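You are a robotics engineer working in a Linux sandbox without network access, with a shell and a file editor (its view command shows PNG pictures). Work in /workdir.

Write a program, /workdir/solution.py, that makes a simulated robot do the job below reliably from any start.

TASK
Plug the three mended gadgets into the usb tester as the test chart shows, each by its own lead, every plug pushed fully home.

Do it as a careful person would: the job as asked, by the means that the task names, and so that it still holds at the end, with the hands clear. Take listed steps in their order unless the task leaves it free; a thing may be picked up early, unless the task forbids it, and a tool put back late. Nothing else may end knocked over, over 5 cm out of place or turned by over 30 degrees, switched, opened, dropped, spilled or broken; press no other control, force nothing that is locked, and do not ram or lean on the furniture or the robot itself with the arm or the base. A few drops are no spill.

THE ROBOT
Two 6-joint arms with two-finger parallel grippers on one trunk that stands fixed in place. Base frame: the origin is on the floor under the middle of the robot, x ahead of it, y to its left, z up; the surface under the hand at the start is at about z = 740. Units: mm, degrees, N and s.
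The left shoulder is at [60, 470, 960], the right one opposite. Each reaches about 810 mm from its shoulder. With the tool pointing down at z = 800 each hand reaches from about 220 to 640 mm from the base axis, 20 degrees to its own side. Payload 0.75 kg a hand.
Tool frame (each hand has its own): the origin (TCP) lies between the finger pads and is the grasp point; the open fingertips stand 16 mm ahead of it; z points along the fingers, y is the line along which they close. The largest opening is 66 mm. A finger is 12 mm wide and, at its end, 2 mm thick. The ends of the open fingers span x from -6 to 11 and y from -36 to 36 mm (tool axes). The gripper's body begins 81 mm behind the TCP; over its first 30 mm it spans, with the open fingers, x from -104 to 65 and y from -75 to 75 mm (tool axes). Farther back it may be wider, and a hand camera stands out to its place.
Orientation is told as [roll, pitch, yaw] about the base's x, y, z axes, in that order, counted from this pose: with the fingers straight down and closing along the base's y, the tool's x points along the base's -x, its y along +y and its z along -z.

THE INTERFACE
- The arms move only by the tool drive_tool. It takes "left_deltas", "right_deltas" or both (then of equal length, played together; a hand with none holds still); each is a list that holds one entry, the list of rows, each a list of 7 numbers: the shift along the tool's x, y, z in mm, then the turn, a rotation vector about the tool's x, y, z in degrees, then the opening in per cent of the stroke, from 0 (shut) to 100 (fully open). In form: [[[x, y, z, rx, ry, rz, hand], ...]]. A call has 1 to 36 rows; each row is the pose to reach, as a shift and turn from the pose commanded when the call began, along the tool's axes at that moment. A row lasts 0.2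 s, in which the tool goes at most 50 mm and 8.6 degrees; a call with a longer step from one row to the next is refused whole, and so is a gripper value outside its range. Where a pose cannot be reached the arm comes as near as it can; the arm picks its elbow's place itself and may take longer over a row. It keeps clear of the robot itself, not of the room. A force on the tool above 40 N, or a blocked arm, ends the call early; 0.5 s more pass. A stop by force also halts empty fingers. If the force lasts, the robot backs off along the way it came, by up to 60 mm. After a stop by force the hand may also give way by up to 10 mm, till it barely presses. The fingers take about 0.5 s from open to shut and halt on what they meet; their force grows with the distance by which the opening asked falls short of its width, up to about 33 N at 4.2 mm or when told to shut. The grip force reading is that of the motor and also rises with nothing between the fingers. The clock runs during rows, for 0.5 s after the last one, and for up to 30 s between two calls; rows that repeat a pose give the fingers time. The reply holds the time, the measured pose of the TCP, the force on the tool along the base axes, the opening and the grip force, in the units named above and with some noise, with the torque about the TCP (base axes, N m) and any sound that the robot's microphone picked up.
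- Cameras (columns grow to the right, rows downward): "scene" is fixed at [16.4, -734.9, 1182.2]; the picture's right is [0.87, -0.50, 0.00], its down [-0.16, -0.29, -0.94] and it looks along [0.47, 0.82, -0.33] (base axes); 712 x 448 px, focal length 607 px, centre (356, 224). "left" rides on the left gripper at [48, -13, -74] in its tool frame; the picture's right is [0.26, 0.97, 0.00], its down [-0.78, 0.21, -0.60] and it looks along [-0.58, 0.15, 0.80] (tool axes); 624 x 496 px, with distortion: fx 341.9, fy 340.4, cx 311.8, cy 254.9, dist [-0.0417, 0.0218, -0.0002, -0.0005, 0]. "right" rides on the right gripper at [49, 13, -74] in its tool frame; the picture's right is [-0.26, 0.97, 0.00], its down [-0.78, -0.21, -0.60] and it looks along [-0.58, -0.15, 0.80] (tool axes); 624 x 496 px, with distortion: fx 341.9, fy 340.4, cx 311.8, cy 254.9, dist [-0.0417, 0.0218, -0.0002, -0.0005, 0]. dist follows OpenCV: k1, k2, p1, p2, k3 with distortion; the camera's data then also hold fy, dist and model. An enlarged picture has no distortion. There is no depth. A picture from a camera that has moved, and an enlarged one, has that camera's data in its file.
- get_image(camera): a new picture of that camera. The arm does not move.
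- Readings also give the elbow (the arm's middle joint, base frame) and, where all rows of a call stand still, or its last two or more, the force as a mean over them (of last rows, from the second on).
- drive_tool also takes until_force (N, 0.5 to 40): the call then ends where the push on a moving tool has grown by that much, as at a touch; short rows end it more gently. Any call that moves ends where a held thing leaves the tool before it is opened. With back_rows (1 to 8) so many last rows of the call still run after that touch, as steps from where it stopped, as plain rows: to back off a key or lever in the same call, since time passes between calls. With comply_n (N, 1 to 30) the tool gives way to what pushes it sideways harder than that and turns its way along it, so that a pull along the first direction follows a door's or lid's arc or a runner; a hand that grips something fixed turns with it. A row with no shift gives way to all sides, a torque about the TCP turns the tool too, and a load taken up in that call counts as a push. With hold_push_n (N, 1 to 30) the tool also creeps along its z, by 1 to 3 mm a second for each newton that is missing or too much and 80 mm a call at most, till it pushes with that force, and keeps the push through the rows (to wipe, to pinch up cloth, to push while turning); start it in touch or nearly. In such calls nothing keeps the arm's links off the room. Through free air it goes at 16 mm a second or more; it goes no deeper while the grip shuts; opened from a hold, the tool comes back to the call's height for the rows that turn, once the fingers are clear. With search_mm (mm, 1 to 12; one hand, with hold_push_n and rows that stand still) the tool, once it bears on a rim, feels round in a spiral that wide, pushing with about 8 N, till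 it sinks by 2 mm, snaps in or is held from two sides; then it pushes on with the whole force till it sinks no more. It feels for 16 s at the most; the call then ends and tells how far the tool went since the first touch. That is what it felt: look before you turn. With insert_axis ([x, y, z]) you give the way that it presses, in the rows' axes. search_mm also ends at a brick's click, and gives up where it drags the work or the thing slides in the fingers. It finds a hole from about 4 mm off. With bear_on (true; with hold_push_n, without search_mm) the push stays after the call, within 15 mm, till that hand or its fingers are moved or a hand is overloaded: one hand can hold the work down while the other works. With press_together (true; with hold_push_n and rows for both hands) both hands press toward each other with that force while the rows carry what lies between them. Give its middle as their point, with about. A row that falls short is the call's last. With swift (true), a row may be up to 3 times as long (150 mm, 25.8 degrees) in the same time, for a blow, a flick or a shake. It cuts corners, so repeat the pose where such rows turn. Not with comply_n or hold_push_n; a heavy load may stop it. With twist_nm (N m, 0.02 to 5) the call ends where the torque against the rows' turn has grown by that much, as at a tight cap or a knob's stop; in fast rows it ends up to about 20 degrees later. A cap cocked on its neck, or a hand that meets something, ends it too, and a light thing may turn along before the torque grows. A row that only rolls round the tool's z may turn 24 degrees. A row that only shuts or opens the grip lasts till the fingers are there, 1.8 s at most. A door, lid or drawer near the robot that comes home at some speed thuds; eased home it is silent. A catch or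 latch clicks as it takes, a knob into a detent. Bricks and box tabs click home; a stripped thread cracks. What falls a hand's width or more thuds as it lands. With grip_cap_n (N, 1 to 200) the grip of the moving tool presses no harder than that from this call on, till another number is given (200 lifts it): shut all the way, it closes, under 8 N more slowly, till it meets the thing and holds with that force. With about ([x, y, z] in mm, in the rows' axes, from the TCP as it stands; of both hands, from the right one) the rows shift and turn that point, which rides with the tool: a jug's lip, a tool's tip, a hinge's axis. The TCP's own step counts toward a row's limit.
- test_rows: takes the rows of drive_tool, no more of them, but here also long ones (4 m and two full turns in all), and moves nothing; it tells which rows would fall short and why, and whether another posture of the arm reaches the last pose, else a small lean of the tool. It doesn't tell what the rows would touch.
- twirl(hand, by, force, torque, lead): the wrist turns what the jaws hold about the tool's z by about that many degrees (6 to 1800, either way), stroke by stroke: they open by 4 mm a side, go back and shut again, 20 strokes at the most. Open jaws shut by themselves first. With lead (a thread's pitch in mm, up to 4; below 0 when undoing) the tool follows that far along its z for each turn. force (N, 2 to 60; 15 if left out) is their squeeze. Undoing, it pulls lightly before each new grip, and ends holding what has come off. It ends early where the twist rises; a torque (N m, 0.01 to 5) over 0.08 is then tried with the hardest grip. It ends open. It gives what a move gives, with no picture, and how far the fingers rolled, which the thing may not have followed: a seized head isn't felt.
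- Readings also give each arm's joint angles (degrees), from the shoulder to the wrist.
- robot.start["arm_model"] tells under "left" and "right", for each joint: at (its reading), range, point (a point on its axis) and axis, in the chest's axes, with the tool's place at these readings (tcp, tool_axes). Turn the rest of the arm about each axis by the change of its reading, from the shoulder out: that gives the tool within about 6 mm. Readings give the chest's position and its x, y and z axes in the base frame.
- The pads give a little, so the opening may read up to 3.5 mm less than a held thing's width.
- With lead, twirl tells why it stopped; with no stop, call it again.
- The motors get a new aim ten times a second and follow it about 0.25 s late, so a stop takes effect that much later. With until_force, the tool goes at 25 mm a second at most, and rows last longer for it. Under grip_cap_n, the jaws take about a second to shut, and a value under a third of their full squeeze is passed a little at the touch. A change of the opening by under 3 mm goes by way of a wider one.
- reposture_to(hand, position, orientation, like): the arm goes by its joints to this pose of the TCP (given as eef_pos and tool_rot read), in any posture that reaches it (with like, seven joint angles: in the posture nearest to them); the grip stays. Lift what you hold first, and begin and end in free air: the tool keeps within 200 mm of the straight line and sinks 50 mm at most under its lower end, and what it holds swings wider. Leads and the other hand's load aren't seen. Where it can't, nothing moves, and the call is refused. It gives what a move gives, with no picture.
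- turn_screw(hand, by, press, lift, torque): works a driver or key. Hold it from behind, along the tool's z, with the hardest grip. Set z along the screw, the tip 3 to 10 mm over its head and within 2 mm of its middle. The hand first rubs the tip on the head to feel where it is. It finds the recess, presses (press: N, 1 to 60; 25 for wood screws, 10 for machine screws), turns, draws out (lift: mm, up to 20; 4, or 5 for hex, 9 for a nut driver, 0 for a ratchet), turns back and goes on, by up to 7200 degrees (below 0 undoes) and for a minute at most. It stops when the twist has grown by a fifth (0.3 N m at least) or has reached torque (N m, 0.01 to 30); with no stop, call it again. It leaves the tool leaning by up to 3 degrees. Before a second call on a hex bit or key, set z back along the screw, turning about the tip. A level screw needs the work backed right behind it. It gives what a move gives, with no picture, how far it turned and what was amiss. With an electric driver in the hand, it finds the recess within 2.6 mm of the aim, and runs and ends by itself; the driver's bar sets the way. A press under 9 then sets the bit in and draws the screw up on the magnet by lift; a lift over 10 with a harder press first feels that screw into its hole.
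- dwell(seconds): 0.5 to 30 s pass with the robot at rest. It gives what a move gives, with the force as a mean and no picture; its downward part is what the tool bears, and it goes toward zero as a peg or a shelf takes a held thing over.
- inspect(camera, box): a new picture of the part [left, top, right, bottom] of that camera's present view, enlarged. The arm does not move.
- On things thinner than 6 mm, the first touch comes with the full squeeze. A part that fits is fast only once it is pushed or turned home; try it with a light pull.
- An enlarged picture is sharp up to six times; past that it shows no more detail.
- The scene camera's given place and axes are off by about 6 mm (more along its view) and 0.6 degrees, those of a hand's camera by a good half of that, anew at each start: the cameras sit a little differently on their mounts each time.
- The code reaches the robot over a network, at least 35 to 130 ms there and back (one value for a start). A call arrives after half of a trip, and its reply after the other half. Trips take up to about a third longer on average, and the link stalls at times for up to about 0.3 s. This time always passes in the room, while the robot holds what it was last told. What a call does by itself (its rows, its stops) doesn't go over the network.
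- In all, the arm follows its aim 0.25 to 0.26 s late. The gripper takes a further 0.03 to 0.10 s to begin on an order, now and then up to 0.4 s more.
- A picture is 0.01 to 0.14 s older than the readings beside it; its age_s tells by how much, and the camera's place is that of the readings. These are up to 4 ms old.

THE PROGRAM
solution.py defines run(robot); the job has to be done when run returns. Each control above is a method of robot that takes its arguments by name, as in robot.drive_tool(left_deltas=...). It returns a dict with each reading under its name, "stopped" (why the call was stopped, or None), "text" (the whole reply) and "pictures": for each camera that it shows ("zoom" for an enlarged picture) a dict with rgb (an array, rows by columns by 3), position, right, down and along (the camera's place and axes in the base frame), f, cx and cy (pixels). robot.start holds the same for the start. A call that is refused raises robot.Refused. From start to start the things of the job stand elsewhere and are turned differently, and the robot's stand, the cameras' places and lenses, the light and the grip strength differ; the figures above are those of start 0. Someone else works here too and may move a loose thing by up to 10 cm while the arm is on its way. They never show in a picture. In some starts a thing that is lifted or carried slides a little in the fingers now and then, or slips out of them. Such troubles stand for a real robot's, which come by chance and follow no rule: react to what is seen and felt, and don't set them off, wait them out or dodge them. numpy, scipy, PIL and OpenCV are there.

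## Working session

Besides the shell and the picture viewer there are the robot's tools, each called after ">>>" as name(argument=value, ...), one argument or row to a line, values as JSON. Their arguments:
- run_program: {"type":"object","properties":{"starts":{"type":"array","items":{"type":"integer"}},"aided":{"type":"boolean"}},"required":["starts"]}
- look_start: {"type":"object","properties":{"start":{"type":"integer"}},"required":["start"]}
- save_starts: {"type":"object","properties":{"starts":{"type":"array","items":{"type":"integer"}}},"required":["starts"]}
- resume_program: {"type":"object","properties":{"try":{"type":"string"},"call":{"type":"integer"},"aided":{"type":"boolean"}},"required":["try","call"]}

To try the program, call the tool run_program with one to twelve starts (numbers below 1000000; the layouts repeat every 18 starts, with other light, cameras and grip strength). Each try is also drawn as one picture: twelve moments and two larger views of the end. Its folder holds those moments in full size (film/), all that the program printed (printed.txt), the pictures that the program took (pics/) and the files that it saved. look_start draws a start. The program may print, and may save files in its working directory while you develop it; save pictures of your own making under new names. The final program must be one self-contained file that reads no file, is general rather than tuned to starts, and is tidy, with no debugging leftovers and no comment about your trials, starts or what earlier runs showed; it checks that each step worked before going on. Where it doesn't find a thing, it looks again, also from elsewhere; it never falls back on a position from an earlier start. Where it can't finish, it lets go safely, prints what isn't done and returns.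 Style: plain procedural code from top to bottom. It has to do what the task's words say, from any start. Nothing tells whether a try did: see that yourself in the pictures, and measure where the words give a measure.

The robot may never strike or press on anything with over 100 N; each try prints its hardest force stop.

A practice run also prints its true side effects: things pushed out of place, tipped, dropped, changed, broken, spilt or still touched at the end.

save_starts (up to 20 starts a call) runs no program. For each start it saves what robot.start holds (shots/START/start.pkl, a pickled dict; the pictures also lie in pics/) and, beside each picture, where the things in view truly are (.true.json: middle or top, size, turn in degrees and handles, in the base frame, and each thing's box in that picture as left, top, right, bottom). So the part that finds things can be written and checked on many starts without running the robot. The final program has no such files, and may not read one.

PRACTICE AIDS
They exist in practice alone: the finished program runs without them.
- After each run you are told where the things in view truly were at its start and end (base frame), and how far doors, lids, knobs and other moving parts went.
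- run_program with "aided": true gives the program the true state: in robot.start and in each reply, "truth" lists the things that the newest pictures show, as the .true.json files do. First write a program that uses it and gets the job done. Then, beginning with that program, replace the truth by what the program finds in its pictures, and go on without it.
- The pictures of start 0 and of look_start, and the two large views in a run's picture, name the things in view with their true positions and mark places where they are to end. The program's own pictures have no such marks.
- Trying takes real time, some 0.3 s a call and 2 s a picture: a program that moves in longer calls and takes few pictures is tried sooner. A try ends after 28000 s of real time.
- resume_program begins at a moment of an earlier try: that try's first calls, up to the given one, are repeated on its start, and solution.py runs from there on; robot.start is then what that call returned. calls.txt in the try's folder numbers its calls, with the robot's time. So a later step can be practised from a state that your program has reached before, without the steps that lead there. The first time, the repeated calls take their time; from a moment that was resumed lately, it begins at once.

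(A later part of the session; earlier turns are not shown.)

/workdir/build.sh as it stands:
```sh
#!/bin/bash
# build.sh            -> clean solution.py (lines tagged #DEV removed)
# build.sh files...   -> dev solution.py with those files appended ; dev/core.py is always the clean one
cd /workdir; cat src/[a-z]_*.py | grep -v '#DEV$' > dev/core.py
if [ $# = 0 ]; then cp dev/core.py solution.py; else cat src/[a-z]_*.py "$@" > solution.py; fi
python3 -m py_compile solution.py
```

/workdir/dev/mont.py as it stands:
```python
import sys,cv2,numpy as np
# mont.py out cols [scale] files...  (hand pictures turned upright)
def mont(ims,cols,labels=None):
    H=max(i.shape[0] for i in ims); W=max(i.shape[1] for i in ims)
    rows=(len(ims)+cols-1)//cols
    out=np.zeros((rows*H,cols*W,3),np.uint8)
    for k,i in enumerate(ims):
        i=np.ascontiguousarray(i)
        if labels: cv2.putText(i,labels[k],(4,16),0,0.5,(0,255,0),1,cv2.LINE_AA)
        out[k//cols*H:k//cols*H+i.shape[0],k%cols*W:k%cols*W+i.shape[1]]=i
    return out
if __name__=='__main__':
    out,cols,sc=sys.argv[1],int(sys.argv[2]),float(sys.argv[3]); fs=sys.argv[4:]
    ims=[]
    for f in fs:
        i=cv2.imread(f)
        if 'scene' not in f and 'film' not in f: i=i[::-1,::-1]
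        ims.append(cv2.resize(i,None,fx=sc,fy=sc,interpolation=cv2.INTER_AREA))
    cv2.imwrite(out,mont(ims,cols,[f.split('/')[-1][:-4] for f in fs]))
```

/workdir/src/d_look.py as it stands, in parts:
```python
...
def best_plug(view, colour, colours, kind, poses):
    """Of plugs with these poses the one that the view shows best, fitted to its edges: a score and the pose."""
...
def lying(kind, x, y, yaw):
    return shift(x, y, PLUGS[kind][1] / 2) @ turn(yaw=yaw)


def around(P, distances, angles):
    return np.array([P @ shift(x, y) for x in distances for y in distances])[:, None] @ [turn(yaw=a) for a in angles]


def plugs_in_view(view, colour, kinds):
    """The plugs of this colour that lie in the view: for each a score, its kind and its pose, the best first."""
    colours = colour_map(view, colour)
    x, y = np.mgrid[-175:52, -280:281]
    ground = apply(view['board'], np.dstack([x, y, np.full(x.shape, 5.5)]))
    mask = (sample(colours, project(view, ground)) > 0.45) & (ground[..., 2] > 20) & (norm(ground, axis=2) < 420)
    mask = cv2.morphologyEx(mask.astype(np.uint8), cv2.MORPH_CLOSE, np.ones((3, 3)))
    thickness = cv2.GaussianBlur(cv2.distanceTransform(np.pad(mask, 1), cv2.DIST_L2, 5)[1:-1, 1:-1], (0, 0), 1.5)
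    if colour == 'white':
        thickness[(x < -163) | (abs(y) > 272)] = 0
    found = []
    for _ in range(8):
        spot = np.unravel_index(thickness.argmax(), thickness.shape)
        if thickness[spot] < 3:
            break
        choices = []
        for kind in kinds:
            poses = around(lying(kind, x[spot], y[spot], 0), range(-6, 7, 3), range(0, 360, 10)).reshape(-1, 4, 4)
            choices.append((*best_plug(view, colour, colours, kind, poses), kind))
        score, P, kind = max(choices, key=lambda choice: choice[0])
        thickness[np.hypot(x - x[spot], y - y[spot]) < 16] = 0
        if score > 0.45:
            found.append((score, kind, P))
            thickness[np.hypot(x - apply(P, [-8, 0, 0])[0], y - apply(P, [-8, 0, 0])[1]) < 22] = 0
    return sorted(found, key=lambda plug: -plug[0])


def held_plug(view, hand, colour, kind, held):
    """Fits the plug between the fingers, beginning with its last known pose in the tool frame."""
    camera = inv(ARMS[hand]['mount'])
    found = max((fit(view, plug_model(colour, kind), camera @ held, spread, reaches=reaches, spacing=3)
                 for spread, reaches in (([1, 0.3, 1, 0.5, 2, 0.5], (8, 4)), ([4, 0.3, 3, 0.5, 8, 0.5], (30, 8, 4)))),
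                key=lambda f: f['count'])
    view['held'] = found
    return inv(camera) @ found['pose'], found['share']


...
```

```bash
cd /workdir && cat src/e_plan.py src/f_job.py dev/hook.py dev/dbg.py
```

```text
# ---------------------------------------------------------------- choosing a grasp

def grasp_on(kind, pitch, backward=False):
    """The tool's pose in the plug's frame: fingers on the body's sides, leaning back, their ends just off the board."""
    cos, sin = np.cos(np.radians(pitch)), np.sin(np.radians(pitch))
    place = shift(5.5 - 3.3 * cos - 16.4 * sin, 0, 1.5 + 16.4 * cos + max(7.1 * sin, -3.3 * sin) - PLUGS[kind][1] / 2)
    return turn(yaw=180 * backward) @ place @ turn(pitch=-pitch) @ DOWN


def seat(socket):
    """The pose of a plug that is fully home."""
    return shift(FRONT - HALF_BODY, SOCKETS[socket][1], SOCKET_Z)


def hand_is_clear(T, gap):
    """Whether fingers, gripper body and camera stay off the devices and their cleats at this tool pose."""
    y = gap / 2
    finger = [(x, y + out * k, z) for x, out, z in ((7, 2, 16), (-3, 2, 16), (12, 12, -10), (-8, 12, -10),
                                                    (18, 20, -35), (-14, 20, -35), (29, 42, -60), (-18, 42, -60))
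              for k in (0, 1)]
    body = [(x, y, -81) for x in (-104, -70, -35, 0, 35, 65) for y in (0, 25, 50, 75)] + [(82, 30, -66), (82, 0, -66)]
    points = apply(T, np.vstack([finger + body, np.array(finger + body) * [1, -1, 1]]))[:, None]
    inside = ((points > WORK['low'] - 4) & (points < WORK['high'] + 4)).all(2)
    return not inside[:, WORK['material'] != BOARD].any()


def strain(hand, T, gap):
    """How awkward a tool pose is for an arm: 0 if it is easy, infinite if it can't be taken."""
    arm, distance = ARMS[hand], wrist_distance(hand, T)
    if distance > LONGEST_REACH or not hand_is_clear(T, gap):
        return np.inf
    angles = angles_for(hand, T, angles_for(hand, pose(position=T[:3, 3] + [-80, 0, 50]) @ DOWN, arm['zero']))
    miss = difference(forward(hand, angles + arm['offset'])[0], WORLD['board'] @ T)
    if norm(miss) > 1 or (angles < arm['range'][0] + 5).any() or (angles > arm['range'][1] - 5).any():
        return np.inf
    return max(0, distance - 545) / 10 + max(0, 20 - angles[4]) / 5


def direct_grasp(socket, P):
    """The hand and the grasp with which a plug that lies at P goes straight into its socket, or None."""
    kind, best = SOCKETS[socket][2], (np.inf, None)
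    for hand in HANDS:
        for pitch in (30, 35, 25, 40, 20):
            G = grasp_on(kind, pitch)
            cost = abs(pitch - 30) / 6 + strain(hand, seat(socket) @ G, PLUGS[kind][0])
            if cost < best[0]:
                best = min(best, (cost + strain(hand, P @ G, OPEN) / 2, (hand, G)), key=lambda option: option[0])
    return best[1]


def crowding(view, P):
    """How much of the place that a plug at P and the fingers round it need is seen to be other than bare board."""
    points = apply(view['board'] @ P, [(x, y, -4) for x in range(-10, 31, 4) for y in range(-20, 21, 4)])
    pixels = project(view, points)
    return (sample(view['free'], pixels) * (1 - sample(view['materials'][..., BOARD], pixels)) + 0.1 *
            (1 - sample(view['free'], pixels))).mean()


def relay(view, colour, socket, P):
    """A hand, a grasp and a place to move a plug to, so that it can be plugged in from there; or None."""
    kind = SOCKETS[socket][2]
    others = [T[:3, 3] for name, T in WORLD['plugs'].items() if name != (colour, kind)]
    far_end = [T[:3, 3] for name, T in WORLD['plugs'].items() if name[0] == colour and name[1] != kind]
    slack = [max(300, norm(apply(P, [-24, 0, 0]) - end)) for end in far_end]
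    places = [lying(kind, x, y, yaw) for x in (-140, -115, -90, -65, -40) for y in range(-220, 221, 20)
              for yaw in (-90, -45, 0, 45, 90)]
    places = [Q for Q in places if norm(Q[:2, 3] - P[:2, 3]) > 15 and all(norm(Q[:3, 3] - o) > 45 for o in others)
              and all(norm(apply(Q, [-24, 0, 0]) - end) <= length for end, length in zip(far_end, slack))]
    places.sort(key=lambda Q: norm(Q[:2, 3] - P[:2, 3]) + abs(heading(inv(P) @ Q)) + 500 * crowding(view, Q))
    grasps = [(strain(hand, P @ G, OPEN) + abs(pitch - 25) / 15 + 2 * backward, hand, G)
              for hand in HANDS for backward in (False, True) for pitch in (30, 15, 0, -15)
              for G in [grasp_on(kind, pitch, backward)]]
    grasps = sorted((g for g in grasps if np.isfinite(g[0])), key=lambda g: g[0])
    for spare in (25, 10):
        takers = [hand for hand in HANDS if wrist_distance(hand, seat(socket) @ grasp_on(kind, 40)) < LONGEST_REACH]
        for _, hand, G in grasps:
            for Q in places:
                near = min(wrist_distance(taker, Q @ grasp_on(kind, 30)) for taker in takers) if takers else np.inf
                if max(near, wrist_distance(hand, Q @ G)) < LONGEST_REACH - spare \
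                        and np.isfinite(strain(hand, Q @ G, OPEN)) and direct_grasp(socket, Q):
                    return hand, G, Q
    return None


# ---------------------------------------------------------------- steps of the job

def kinds_of(colour):
    return [SOCKETS[socket][2] for socket in WORLD['leads'][colour]]


def park(robot, hand):
    goal = inv(WORLD['board']) @ shift(300, 380 if hand == 'left' else -380, 1000) @ DOWN
    if norm(where(hand)[:3, 3] - goal[:3, 3]) > 30:
        move(robot, hand, [shift(z=max(0, 130 - where(hand)[2, 3])) @ where(hand), goal], opening=66)


def go_to(robot, hand, goals, **options):
    """Parks the other hand, then takes this one over the things and through these poses."""
    park(robot, HANDS[hand == 'left'])
    rise = shift(z=max(0, 110 - where(hand)[2, 3])) @ where(hand)
    return move(robot, hand, ([rise] if where(hand)[2, 3] < 95 else []) + goals, **options)


def look_down(robot, x, y, height=130):
    """Looks at a place on the board with the nearer hand and notes the loose plugs in the view."""
    goal = shift(x, y, height) @ DOWN
    hand = min(HANDS, key=lambda h: wrist_distance(h, goal))
    while wrist_distance(hand, goal) > 560:
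        toward = apply(inv(WORLD['board']), ARMS[hand]['points'][1]) - goal[:3, 3]
        goal = shift(*10 * unit(toward[:2])) @ goal
    go_to(robot, hand, [goal], opening=66, rest=1)
    view = look(robot, hand)
    if not ARMS[hand]['calibrated']:
        calibrate_mount(hand, view)
        note('  mount', hand, view['fingers']['share'], ARMS[hand]['mount'][:3, 3] - ARMS[hand]['given mount'][:3, 3])  #DEV
    view['plugs'] = {}
    for colour, sockets in WORLD['leads'].items():
        seated = [seat(s)[:3, 3] for s in sockets if s in WORLD['done']]
        kinds = [SOCKETS[s][2] for s in sockets if s not in WORLD['done']]
        for score, kind, P in plugs_in_view(view, colour, kinds) if kinds else []:
            note('  saw', colour, kind, float(score), brief(P), check(robot, colour, kind))  #DEV
            if (colour, kind) not in view['plugs'] and not any(hides(view, point, P[:3, 3]) for point in seated):
                view['plugs'][colour, kind] = (score, P)
                if score > 0.62:
                    WORLD['plugs'][colour, kind] = P
    return view


def hides(view, front, back):
    eye = inv(view['board'])[:3, 3]
    return norm(np.cross(unit(back - eye), front - eye)) < 18


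def find_plug(robot, colour, kind):
    """Looks for a loose plug, first where it was last seen, then all over the board. Gives the view and its pose."""
    spots = [(x, y) for x in (-50, -125, 15) for y in (170, -170, 0)]
    if (colour, kind) in WORLD['plugs']:
        last = WORLD['plugs'][colour, kind][:2, 3]
        spots = [last] + sorted(spots, key=lambda spot: norm(spot - last))
    best = (0, None, None)
    for count, spot in enumerate(spots):
        view = look_down(robot, *spot)
        if (colour, kind) in view['plugs']:
            best = max(best, (*view['plugs'][colour, kind], view), key=lambda option: option[0])
        if best[0] > 0.62 - 0.03 * count:
            WORLD['plugs'][colour, kind] = best[1]
            return best[2], best[1]
    raise Trouble(f"the {colour} {kind} plug isn't to be seen")


def is_holding(hand, kind):
    return ARMS[hand]['opening'] == 0 and -3.6 < ARMS[hand]['gap'] - PLUGS[kind][0] < 0.8


def pick_up(robot, hand, colour, kind, P, G):
    """Grips a plug that lies at P. Gives its pose in the tool frame."""
    go_to(robot, hand, [shift(z=90) @ P @ G, shift(z=50) @ P @ G], opening=OPEN)
    above = shift(z=20) @ P @ G
    move(robot, hand, [above], speed=10, rest=2)
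    bias = above[:3, 3] - where(hand)[:3, 3]
    view = look(robot, hand)
    poses = around(P, range(-6, 7, 2), range(-12, 13, 4)).reshape(-1, 4, 4)
    score, P = best_plug(view, colour, colour_map(view, colour), kind, poses)
    note('  close', float(score), P is not None and brief(P), check(robot, colour, kind), 'bias', bias)  #DEV
    if score < 0.4:
        raise Trouble(f"the {colour} {kind} plug doesn't lie where it was seen")
    goal = shift(*np.clip(bias, -4, 4)) @ lying(kind, *P[:2, 3], heading(P)) @ G
    move(robot, hand, [shift(z=12) @ goal, goal], speed=5, rest=2)
    note('  down', difference(where(hand), P @ G))  #DEV
    grip(robot, hand, 0)
    if not is_holding(hand, kind):
        raise Trouble(f"the fingers didn't close on the {colour} {kind} plug")
    view = look(robot, hand)
    tool = where(hand)
    ahead = (inv(tool @ inv(G)) @ P)[0, 3]
    P = lying(kind, *apply(tool @ inv(G), [ahead, 0, 0])[:2], heading(tool @ inv(G)))
    found = fit(view, plug_model(colour, kind), view['board'] @ P, [2, 0.5, 0.2, 0.3, 0.3, 0.5], spacing=3,
                reaches=(14, 4))
    held = ARMS[hand]['mount'] @ found['pose']
    note('  gripped', ARMS[hand]['gap'], found['share'], brief(G @ held))  #DEV
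    dev_zoom(robot, hand, view, held)  #DEV
    return held


def carry(robot, hand, kind, held, goals):
    """Lifts the held plug and takes it over the other leads through these poses of the plug."""
    now = where(hand) @ held
    over = [shift(min(0, -30 - T[0, 3]), 0, CARRY_Z - T[2, 3]) @ T for T in (now @ shift(-8), goals[0])]
    move(robot, hand, [T @ inv(held) for T in over + goals], speed=20)
    if not is_holding(hand, kind):
        raise Trouble('the plug slipped out of the fingers')


def let_go(robot, hand):
    grip(robot, hand, ARMS[hand]['gap'] + 13)
    move(robot, hand, [where(hand) @ shift(z=-12), shift(-10, 0, 45) @ where(hand)], speed=12)


def put_down(robot, hand, kind, held, Q):
    carry(robot, hand, kind, held, [shift(z=25) @ Q])
    look(robot, hand)
    move(robot, hand, [Q @ inv(held)], speed=5, rest=2)
    let_go(robot, hand)


def push_home(robot, hand, tip, length):
    """Pushes step by step till the plug snaps in or won't go on. Tells whether it snapped."""
    axis = WORLD['board'][:3, 0]
    for _ in range(16):
        reading = drive(robot, hand, [shift(*2.5 * axis) @ ARMS[hand]['command']], speed=1.3, rest=2)
        force = -np.dot(reading.get(hand + '_mean force', reading[hand + '_contact_force']), axis)
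        depth = (where(hand) @ tip)[0, 3] - FRONT - PLAY
        note('  push', brief(where(hand) @ tip), reading.get(hand + '_mean force'), reading.get('heard'))  #DEV
        if 'snap' in str(reading.get('heard')):
            return True
        if force > (27 if depth > 2 else 21) or depth > length + 6:
            break
    return False


def plug_in(robot, hand, colour, socket, held):
    """Aims the held plug at its socket by the hand's camera, feels for the mouth and pushes the plug home."""
    kind = SOCKETS[socket][2]
    length = PLUGS[kind][2]
    mouth, to_tip = seat(socket) @ shift(HALF_BODY), shift(HALF_BODY + length)
    carry(robot, hand, kind, held, [seat(socket) @ shift(-length - 42)])
    for aside in ((0, 0), (0, 0), (0, 1), (0, -1), (0, 2), (0, -2)):
        tip, before = held @ to_tip, mouth @ shift(-18)
        move(robot, hand, [T @ inv(tip) for T in (before @ shift(-14), before)], speed=3, rest=3)
        bias = -untwist(inv(before) @ where(hand) @ tip)
        view = look(robot, hand)
        seen, share = held_plug(view, hand, colour, kind, held)
        mouth = socket_in_view(view, socket, mouth)
        note('  standoff', socket, 'slip', brief(inv(held) @ seen), share, 'mouth', mouth[:3, 3], view['hole']['share'], 'bias', bias, 'tip', brief(inv(mouth) @ where(hand) @ tip))  #DEV
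        dev_zoom(robot, hand, view, held)  #DEV
        if not is_holding(hand, kind):
            raise Trouble('the plug slipped out of the fingers')
        slip = untwist(inv(held) @ seen)
        if norm(slip[:3]) > 1.2 or norm(slip[3:]) > 3:
            held, tip = seen, seen @ to_tip
        for _ in range(5):
            aim = mouth @ shift(0, *aside)
            reading = move(robot, hand, [aim @ shift(x) @ twist(bias) @ inv(tip) for x in (-13, 3)], speed=3, rest=3)
            by_reading = untwist(inv(aim) @ where(hand) @ tip)  #DEV
            view = look(robot, hand)
            mouth = socket_in_view(view, socket, mouth)
            miss = untwist(inv(mouth @ shift(0, *aside)) @ where(hand) @ tip)
            note('  poke', miss, by_reading[:3], 'mouth', mouth[:3, 3], view['hole']['share'], reading.get(hand + '_mean force'))  #DEV
            if miss[0] > 3.5 or abs(miss[1:3]).max() < 0.8:
                break
            bias[1:] -= 0.8 * miss[1:]
        if push_home(robot, hand, tip, length):
            relax(robot, hand)
            let_go(robot, hand)
            return
        relax(robot, hand)
    raise Trouble(f"the {colour} {kind} plug doesn't go into its socket")


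def free_hands(robot):
    """After a trouble: lays down what a hand still holds, well clear of the devices, and opens it."""
    for hand in HANDS:
        if ARMS[hand]['opening'] == 0:
            tool = where(hand)
            if ARMS[hand]['gap'] > 3 and tool[2, 3] > 28:
                back = shift(min(0, -50 - tool[0, 3])) @ tool
                move(robot, hand, [back, shift(z=21 - tool[2, 3]) @ back], speed=10, rest=2)
            let_go(robot, hand)


def connect(robot, colour, socket):
    kind = SOCKETS[socket][2]
    for _ in range(7):
        try:
            free_hands(robot)
            view, P = find_plug(robot, colour, kind)
            P = lying(kind, *P[:2, 3], heading(P))
            direct = direct_grasp(socket, P)
            if direct:
                hand, G = direct
                note('DIRECT', colour, socket, hand, brief(G @ DOWN)[4], wrist_distance(hand, P @ G), wrist_distance(hand, seat(socket) @ G))  #DEV
                plug_in(robot, hand, colour, socket, pick_up(robot, hand, colour, kind, P, G))
                WORLD['done'].add(socket)
                WORLD['plugs'][colour, kind] = seat(socket)
                note('DONE', colour, socket, robot.last['t'])  #DEV
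                return
            plan = relay(view, colour, socket, P)
            if not plan:
                raise Trouble(f'no hand reaches the {colour} {kind} plug')
            hand, G, Q = plan
            note('RELAY', colour, socket, hand, brief(G @ DOWN), brief(Q))  #DEV
            put_down(robot, hand, kind, pick_up(robot, hand, colour, kind, P, G), Q)
            WORLD['plugs'][colour, kind] = Q
        except Trouble as trouble:
            print(f'{colour} lead to {socket}: {trouble}')
            note('TROUBLE', trouble)  #DEV


def run(robot):
    set_up_arms(robot.start)
    WORLD['board'] = board_in_scene(make_view(robot.start['pictures']['scene']))
    WORLD.update(plugs={}, done=set(),
                 leads={'black': ('zapper', 'port B'), 'orange': ('battery', 'port C'), 'white': ('night light', 'port A')})
    for hand in HANDS:
        locate_hand(hand, hand_view(hand, robot.start['pictures'][hand]))
    for y in (150, -150):
        look_down(robot, -90, y, 150)
    for colour, sockets in WORLD['leads'].items():
        for socket in sockets:
            connect(robot, colour, socket)
    free_hands(robot)
    for hand in HANDS:
        park(robot, hand)
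    print('done:', sorted(WORLD['done']))


# ---- development hooks
import pickle, time, copy, traceback
np.set_printoptions(suppress=True, linewidth=220, precision=2)
LOG = []
_f = open('log.txt', 'w')
def note(*a):
    print(f'[{len(LOG)}]', *[round(x, 2) if isinstance(x, float) else x for x in a], file=_f, flush=True)
def state():
    return copy.deepcopy({'arms': ARMS, 'world': {k: v for k, v in WORLD.items()}})
class Proxy:
    def __init__(s, robot): s.robot = robot; s.start = robot.start; s.Refused = robot.Refused; s.truth = robot.start.get('truth'); s.last = robot.start; s.B = None
    def __getattr__(s, name):
        def call(**kw):
            before = state()
            r = getattr(s.robot, name)(**kw)
            q = dict(r); q['pictures'] = {k: {a: b for a, b in p.items() if a != 'rgb'} for k, p in r.get('pictures', {}).items()}
            LOG.append((name, kw, q, before))
            if r.get('truth'): s.truth = r['truth']
            if 'left_eef_pos' in r: s.last = r
            if r.get('stopped') or r.get('heard', 'snap') != 'snap': note('TEXT', r.get('stopped'), r.get('heard'))
            return r
        return call
def dump(robot):
    pickle.dump({'start': robot.start, 'log': LOG}, open('log.pkl', 'wb'))
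def true_thing(robot, name):
    t = [t for t in robot.truth if t['name'] == name]
    return t[0] if t else None
def true_board(robot):
    b = [t for t in robot.start['truth'] if t['name'] == 'brown work board'][0]
    return shift(*b['centre'][:2], 752) @ turn(yaw=b['yaw'] + 90)
def brief(T):
    return np.r_[T[:3, 3], Rotation.from_matrix(T[:3, :3]).as_euler('xyz', degrees=True)]
def status(robot, hand, goal=None, tag=''):
    r = robot.last
    note(tag, 'at', brief(where(hand) @ DOWN), 'miss', difference(where(hand), goal) if goal is not None else '', 'F', r[hand + '_contact_force'], 'gap', r[hand + '_finger_gap'], r[hand + '_finger_force'], 't', r['t'])
def zoom_at(robot, hand, view, point, z):
    u, v = project(view, np.array(point))
    w, h = 312 / z, 248 / z
    u, v = np.clip(u, w, 624 - w), np.clip(v, h, 496 - h)
    return make_view(robot.inspect(camera=hand, box=[int(u - w), int(v - h), int(u + w), int(v + h)])['pictures']['zoom'])
def check(robot, colour, kind):
    t = true_thing(robot, f'{colour} {kind} plug') if robot.truth else None
    if not t: return ''
    b = true_thing(robot, 'brown work board')
    if b: robot.B = shift(*b['centre'][:2], 752) @ turn(yaw=b['yaw'] + 90)
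    return f"truth {apply(inv(robot.B), t['centre']).round(0)} {(t['yaw'] + 90 - heading(robot.B) + 180) % 360 - 180:.0f} tilt {t['tilt']} {t['foot_top_z']}"
def dev_zoom(robot, hand, view, held):
    if ZOOMS: zoom_at(robot, hand, view, apply(inv(ARMS[hand]['mount']) @ held, [0, 0, 0]), 3)
ZOOMS = True
trial = run
def run(robot):
    robot = Proxy(robot); t0 = time.time(); c0 = time.process_time()
    try: trial(robot)
    except Exception: note(traceback.format_exc()); print(traceback.format_exc())
    note('END', robot.last['t'], time.time() - t0, time.process_time() - c0)
    dump(robot)
import sys,pickle,json,time,glob; sys.path.insert(0,'/workdir/dev')
import core; from core import *
from mont import mont
np.set_printoptions(suppress=True,linewidth=200,precision=2)
def show(v,fits,sc=1,im=None,gamma=.75):
    if im is None: im=cv2.resize((255*(np.clip(v['rgb'],0,255)/255)**gamma).astype(np.uint8)[...,::-1],None,fx=sc,fy=sc,interpolation=cv2.INTER_CUBIC)
    for res in (fits if isinstance(fits,list) else [fits]):
        if 'points' in res:
            for u,h in zip(project(v,apply(res['pose'],res['points'])),res['hits']):
                cv2.circle(im,tuple(np.rint(((u+.5)*sc-.5)*16).astype(int)),14,(0,255,0) if h>.3 else (0,0,255),-1,cv2.LINE_AA,4)
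    return im
def truth_board(T):
    b=[t for t in T if t['name']=='brown work board'][0]
    return shift(*b['centre'][:2],752)@turn(yaw=b['yaw']+90)
from PIL import Image
def load(run):
    run='/workdir/runs/'+run if not run.startswith('/') else run
    D=pickle.load(open(run+'/log.pkl','rb'))
    files=sorted(f for f in glob.glob(run+'/pics/*.png') if not f.split('/')[-1].startswith('000'))
    k=0
    for name,kw,r,st in D['log']:
        for cam,p in r['pictures'].items():
            assert files[k].endswith(cam+'.png'),(files[k],cam); p['file']=files[k]; k+=1
    return D['start'],D['log']
def view_of(p):
    return make_view(dict(p,rgb=np.array(Image.open(p['file']).convert('RGB'))))
def restore(st):
    import copy
    ARMS.clear(); ARMS.update(copy.deepcopy(st['arms'])); WORLD.clear(); WORLD.update(copy.deepcopy(st['world']))
def plot(series,size=(420,300),title=''):
    im=np.full((size[1],size[0],3),255,np.uint8); A=np.vstack(series); lo,hi=A.min(0),A.max(0); hi=hi+1e-6
    px=lambda P: np.rint(np.c_[30+(P[:,0]-lo[0])/(hi[0]-lo[0])*(size[0]-40),size[1]-20-(P[:,1]-lo[1])/(hi[1]-lo[1])*(size[1]-35)]).astype(int)
    z=px(np.zeros((1,2)))[0]; cv2.line(im,(0,z[1]),(size[0],z[1]),(200,)*3); cv2.line(im,(z[0],0),(z[0],size[1]),(200,)*3)
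    for k,S in enumerate(series):
        c=[(255,0,0),(0,140,0),(0,0,255),(0,150,200),(200,0,200),(0,0,0)][k%6]; P=px(np.array(S)); cv2.polylines(im,[P.astype(np.int32)],False,c,1,cv2.LINE_AA)
        for p in P: cv2.circle(im,tuple(map(int,p)),2,c,-1)
    cv2.putText(im,f'{title} x {lo[0]:.2f}..{hi[0]:.2f} y {lo[1]:.2f}..{hi[1]:.2f}',(5,12),0,.42,(0,0,0)); return im
def grid(ims,cols): return np.vstack([np.hstack(ims[i:i+cols]) for i in range(0,len(ims),cols)])
```

```bash
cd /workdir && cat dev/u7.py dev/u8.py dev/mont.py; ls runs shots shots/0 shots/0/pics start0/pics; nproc
```

```text
from dbg import *
TR={'white':[('small',-135,215,90),('usb',-135,-176,-90)],'orange':[('usb',-85,202,90),('small',-85,-221,-90)],'black':[('usb',-35,206,90),('round',-35,-187,-90)]}
for i in map(int,sys.argv[1:]):
    st=pickle.load(open(f'shots/{i}/start.pkl','rb')); set_up_arms(st)
    WORLD['board']=board_in_scene(make_view(st['pictures']['scene']))
    for h in HANDS:
        t=time.time(); v=hand_view(h,st['pictures'][h]); ok=locate_hand(h,v); f=v['fit']; t1=time.time()-t
        o=[]
        if ok:
          for c in TR:
            for s,k,P in plugs_in_view(v,c,[x[0] for x in TR[c]]):
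                m=min(TR[c],key=lambda x:norm(P[:2,3]-x[1:3])); e=norm(P[:2,3]-m[1:3]); a=(heading(P)-m[3]+180)%360-180
                o.append(f'{c[0]}{k[0]}{s:.2f}'+('' if e<4 and abs(a)<10 and k==m[0] else f'!{P[0,3]:.0f},{P[1,3]:.0f},{heading(P):.0f}'))
        print(i,h[0],round(f['share'],2),round(f['count']),ARMS[h]['offset'].round(0),round(t1,1),round(time.time()-t,1),*o)
from dbg import *
J=[('port B',-35,206,90),('zapper',-35,-187,-90),('port C',-85,133,90),('battery',-85,-221,-90),('port A',-130,-90,-90),('night light',-135,215,90)]
for i in range(18):
    st=pickle.load(open(f'shots/{i}/start.pkl','rb')); set_up_arms(st)
    WORLD['board']=truth_board(json.load(open(f'shots/{i}/pics/000_scene.true.json'))['things']); o=[]; t=time.time()
    for s,x,y,yaw in J:
        P=lying(SOCKETS[s][2],x,y,yaw); d=direct_grasp(s,P)
        if d: h,G=d; q=angles_for(h,seat(s)@G,ARMS[h]['zero']); o.append(f"{h[0]} p{np.degrees(np.arccos(-G[2,2])):.0f} {wrist_distance(h,P@G):.0f}/{wrist_distance(h,seat(s)@G):.0f} j5 {q[4]:.0f}".ljust(21))
        else:
            WORLD['plugs']={}; v={'board':shift(z=100),'free':np.zeros((9,9),np.float32),'materials':np.zeros((9,9,7),np.float32),'centre':np.zeros(2),'f':1}
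            r=relay(v,'white',s,P); o.append(('RELAY '+(r[0][0]+str(r[2][:2,3].astype(int))+f'{heading(r[2]):.0f}' if r else 'none')).ljust(21))
    print(i,*o,round(time.time()-t,1))
import sys,cv2,numpy as np
# mont.py out cols [scale] files...  (hand pictures turned upright)
def mont(ims,cols,labels=None):
    H=max(i.shape[0] for i in ims); W=max(i.shape[1] for i in ims)
    rows=(len(ims)+cols-1)//cols
    out=np.zeros((rows*H,cols*W,3),np.uint8)
    for k,i in enumerate(ims):
        i=np.ascontiguousarray(i)
        if labels: cv2.putText(i,labels[k],(4,16),0,0.5,(0,255,0),1,cv2.LINE_AA)
        out[k//cols*H:k//cols*H+i.shape[0],k%cols*W:k%cols*W+i.shape[1]]=i
    return out
if __name__=='__main__':
    out,cols,sc=sys.argv[1],int(sys.argv[2]),float(sys.argv[3]); fs=sys.argv[4:]
    ims=[]
    for f in fs:
        i=cv2.imread(f)
        if 'scene' not in f and 'film' not in f: i=i[::-1,::-1]
        ims.append(cv2.resize(i,None,fx=sc,fy=sc,interpolation=cv2.INTER_AREA))
    cv2.imwrite(out,mont(ims,cols,[f.split('/')[-1][:-4] for f in fs]))
runs:
002_start1
003_start1
004_start1
004_start14
004_start2
004_start4
005_start1
006_start1
007_start1
007_start14
007_start2
007_start4

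shots:
0
1
10
11
12
13
14
15
16
17
2
3
4
5
6
7
8
9

shots/0:
pics
start.pkl

shots/0/pics:
000_left.json
000_left.png
000_left.true.json
000_right.json
000_right.png
000_right.true.json
000_scene.json
000_scene.png
000_scene.true.json

start0/pics:
000_left.json
000_left.png
000_right.json
000_right.png
000_scene.json
000_scene.png
2
```

View /workdir/start0/pics/000_scene.png

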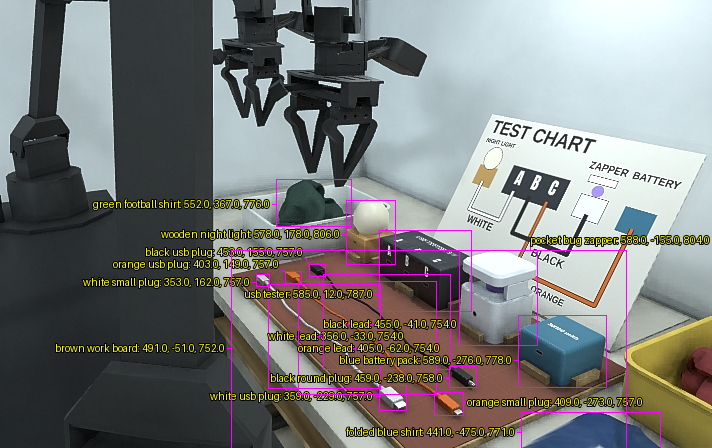

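```bash
cd /workdir && python3 - <<'E'
s=open('src/d_look.py').read()
old=s[s.index("    mask = cv2.morphologyEx(mask.astype(np.uint8), cv2.MORPH_CLOSE"):s.index("def held_plug")]
new='''    mask = cv2.morphologyEx(mask.astype(np.uint8), cv2.MORPH_CLOSE, np.ones((3, 3)))
    wide = cv2.morphologyEx(mask, cv2.MORPH_OPEN, cv2.getStructuringElement(cv2.MORPH_ELLIPSE, (33, 33)))
    mask[(cv2.dilate(wide, np.ones((7, 7))) > 0) | (x < -168) | (abs(y) > 277)] = 0
    thickness = cv2.GaussianBlur(cv2.distanceTransform(np.pad(mask, 1), cv2.DIST_L2, 5)[1:-1, 1:-1], (0, 0), 1.5)
    found = []
    for _ in range(10):
        spot = np.unravel_index(thickness.argmax(), thickness.shape)
        if thickness[spot] < 3:
            break
        thickness[np.hypot(x - x[spot], y - y[spot]) < 16] = 0
        for kind in kinds:
            poses = around(lying(kind, x[spot], y[spot], 0), range(-6, 7, 3), range(0, 360, 10)).reshape(-1, 4, 4)
            score, P = best_plug(view, colour, colours, kind, poses)
            if score > 0.45:
                found.append((score, kind, P))
    found.sort(key=lambda plug: -plug[0])
    return [plug for k, plug in enumerate(found) if all(norm(plug[2][:2, 3] - P[:2, 3]) > 16 for _, _, P in found[:k])]


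'''
s=s.replace(old,new); open('src/d_look.py','w').write(s)
E
./build.sh dev/hook.py && (timeout 280 python3 dev/u7.py 0 1 2 3 4 5 > /tmp/a.txt & timeout 280 python3 dev/u7.py 6 7 8 9 10 11 > /tmp/b.txt; wait; cat /tmp/a.txt /tmp/b.txt)
```

```text
0 l 0.51 211 [ 1. -1.  3. -3. -3.  0.] 1.6 2.0 ws0.93 ou0.82 bu0.88
0 r 0.57 262 [ 1.  0.  1.  1. -1.  1.] 1.4 1.8 wu0.83 os0.82 br0.82
1 l 0.44 201 [ 2. -2.  1.  1. -3.  4.] 1.3 1.4
1 r 0.55 196 [ 0.  1. -1. -1.  0. -1.] 1.5 2.0 os0.95 br0.67!-0,-112,-96 br0.60!10,-74,-106 bu0.56!20,-41,-106
2 l 0.5 228 [ 0.  2. -3.  0.  2. -1.] 1.5 1.7 ws0.93 ou0.81
2 r 0.49 201 [-2. -1.  1.  2. -1.  1.] 1.3 1.3
3 l 0.57 290 [-3. -1.  1.  4.  0. -4.] 1.6 2.0 ws0.93 ou0.84 bu0.67
3 r 0.54 232 [-0.  2. -1. -2.  1.  1.] 3.0 3.2 wu0.93
4 l 0.55 205 [ 0.  3. -5. -2.  3. -0.] 1.7 2.3 ou0.92 bu0.66 br0.62!49,-27,-73 br0.58!33,26,107 br0.57!43,-7,107
4 r 0.52 142 [-1. -1. -0. -3.  2. -6.] 1.4 1.7 wu0.86 os0.86
5 l 0.58 228 [ 2.  0.  0. -1. -1.  6.] 1.3 1.7 ws0.92 ou0.87 bu0.83
5 r 0.58 184 [-1. -2.  1.  0.  2. -6.] 1.5 1.7 os0.92 os0.50!-85,-205,79 br0.74
6 l 0.55 270 [ 1. -0.  0. -2. -3.  3.] 2.3 2.6 ws0.92 ou0.92 bu0.89
6 r 0.49 142 [ 1.  2. -3. -2. -1. -2.] 1.4 1.6 os0.58!-86,-222,89 br0.68
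7 l 0.5 221 [-1. -1.  2.  4. -1.  3.] 1.8 2.1 ws0.88 ou0.75
7 r 0.42 133 [-0. -1.  1.  2.  0.  2.] 2.4 2.6 os0.93 br0.53!-36,-177,-90
8 l 0.35 171 [-1. -1.  0.  2. -1. -1.] 5.2 5.5 ws0.91 ou0.86 bu0.72
8 r 0.5 217 [-1.  1. -1.  1. -0.  1.] 1.4 1.7 ws0.68!-135,-185,-101 os0.92 br0.70
9 l 0.53 245 [ 0. -3.  7. -1. -4.  1.] 1.7 2.0 ws0.93 ou0.83 bu0.77
9 r 0.48 111 [ 1.  1.  1. -3. -2. -0.] 1.3 1.5 br0.70
10 l 0.57 213 [-0. -0.  1.  3. -0. -2.] 1.4 1.7 ws0.88 ou0.90
10 r 0.51 225 [ 1. -1.  2. -2. -0.  0.] 1.8 2.2 wu0.91 os0.90 br0.79
11 l 0.37 166 [ 1. -2.  2.  2. -1.  4.] 4.1 4.3 ws0.92 ou0.76 bu0.75
11 r 0.54 240 [ 0. -2.  3.  1. -1.  0.] 1.1 1.3 wu0.91
```

>>> run_program(
  starts=[1,4],
  aided=true,
)

```text
start 1: the program ran to its end; ended at 299 s after 159 calls; force stops 0; side effects: none; picture: runs/008_start1/film.png
truly, at the start (base frame, mm): white lead middle [317.0, 24.0, 754.0]; white small plug middle [319.0, 219.0, 757.0], turned -1.0 degrees; white usb plug middle [315.0, -173.0, 757.0], turned 179.0 degrees; orange lead middle [366.0, -7.0, 754.0]; orange usb plug middle [369.0, 205.0, 757.0], turned -1.0 degrees; orange small plug middle [364.0, -217.0, 757.0], turned 179.0 degrees; black lead middle [416.0, 13.0, 754.0]; black usb plug middle [419.0, 209.0, 757.0], turned -1.0 degrees; black round plug middle [414.0, -184.0, 758.0], turned 179.0 degrees; blue battery pack middle [544.0, -225.0, 778.0], turned -91.0 degrees; pocket bug zapper middle [545.0, -104.0, 804.0], turned -91.0 degrees; folded blue shirt middle [391.0, -425.0, 771.0], turned -89.0 degrees; folded blue shirt middle [390.0, -433.0, 750.0], turned -91.0 degrees; brown work board middle [451.0, 2.0, 752.0], turned -91.0 degrees; usb tester middle [547.0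, 63.0, 787.0], turned -91.0 degrees; wooden night light middle [544.0, 229.0, 806.0], turned -91.0 degrees
truly, at the end (base frame, mm): white lead middle [393.0, 180.0, 769.0]; white small plug middle [495.0, 229.0, 786.0], turned -91.0 degrees; white usb plug middle [494.0, 114.0, 786.0], turned -90.0 degrees; orange lead middle [396.0, -103.0, 767.0]; orange usb plug middle [494.0, 10.0, 786.0], turned -90.0 degrees; orange small plug middle [490.0, -224.0, 786.0], turned -91.0 degrees; black lead middle [401.0, -10.0, 768.0]; black usb plug middle [494.0, 62.0, 786.0], turned -90.0 degrees; black round plug middle [492.0, -103.0, 786.0], turned -91.0 degrees; folded blue shirt middle [391.0, -425.0, 771.0], turned -89.0 degrees; folded blue shirt middle [390.0, -433.0, 750.0], turned -91.0 degrees; green football shirt middle [502.0, 417.0, 776.0]; white wash tub middle [500.0, 415.0, 775.0], turned -90.0 degrees; wooden night light middle [545.0, 229.0, 806.0], turned -91.0 degrees; blue battery pack middle [545.0, -225.0, 778.0], turned -91.0 degrees; pocket bug zapper middle [547.0, -104.0, 804.0], turned -91.0 degrees
done: ['battery', 'night light', 'port A', 'port B', 'port C', 'zapper']

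start 4: the program ran to its end; ended at 844 s after 357 calls; force stops 0; side effects: none; picture: runs/008_start4/film.png
truly, at the start (base frame, mm): white lead middle [289.0, -133.0, 754.0]; white small plug middle [293.0, 63.0, 757.0], turned -1.0 degrees; white usb plug middle [285.0, -329.0, 757.0], turned 179.0 degrees; orange lead middle [338.0, -164.0, 754.0]; orange usb plug middle [343.0, 48.0, 757.0], turned -1.0 degrees; orange small plug middle [335.0, -374.0, 757.0], turned 179.0 degrees; black lead middle [388.0, -144.0, 754.0]; black usb plug middle [393.0, 52.0, 757.0], turned -1.0 degrees; black round plug middle [385.0, -341.0, 758.0], turned 179.0 degrees; wooden night light middle [518.0, 71.0, 806.0], turned -91.0 degrees; usb tester middle [520.0, -95.0, 787.0], turned -91.0 degrees; folded blue shirt middle [391.0, -575.0, 771.0], turned -89.0 degrees; blue battery pack middle [514.0, -383.0, 778.0], turned -91.0 degrees; brown work board middle [424.0, -155.0, 752.0], turned -91.0 degrees; pocket bug zapper middle [517.0, -262.0, 804.0], turned -91.0 degrees; folded blue shirt middle [390.0, -583.0, 750.0], turned -91.0 degrees
truly, at the end (base frame, mm): white lead middle [371.0, 29.0, 770.0]; white small plug middle [472.0, 75.0, 786.0], turned -99.0 degrees; white usb plug middle [472.0, -40.0, 787.0], turned -92.0 degrees; orange lead middle [370.0, -258.0, 767.0]; orange usb plug middle [468.0, -144.0, 786.0], turned -91.0 degrees; orange small plug middle [462.0, -381.0, 785.0], turned -92.0 degrees; black lead middle [374.0, -170.0, 768.0]; black usb plug middle [470.0, -92.0, 786.0], turned -92.0 degrees; black round plug middle [466.0, -260.0, 786.0], turned -91.0 degrees; blue battery pack middle [518.0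, -382.0, 778.0], turned -91.0 degrees; pocket bug zapper middle [521.0, -261.0, 804.0], turned -91.0 degrees; green football shirt middle [502.0, 267.0, 776.0]; folded blue shirt middle [391.0, -575.0, 771.0], turned -89.0 degrees; white wash tub middle [500.0, 265.0, 775.0], turned -90.0 degrees; folded blue shirt middle [390.0, -583.0, 750.0], turned -91.0 degrees; brown work board middle [428.0, -154.0, 752.0], turned -91.0 degrees
black lead to zapper: the black round plug doesn't lie where it was seen
white lead to port A: the white usb plug doesn't go into its socket
done: ['battery', 'night light', 'port A', 'port B', 'port C', 'zapper']
```

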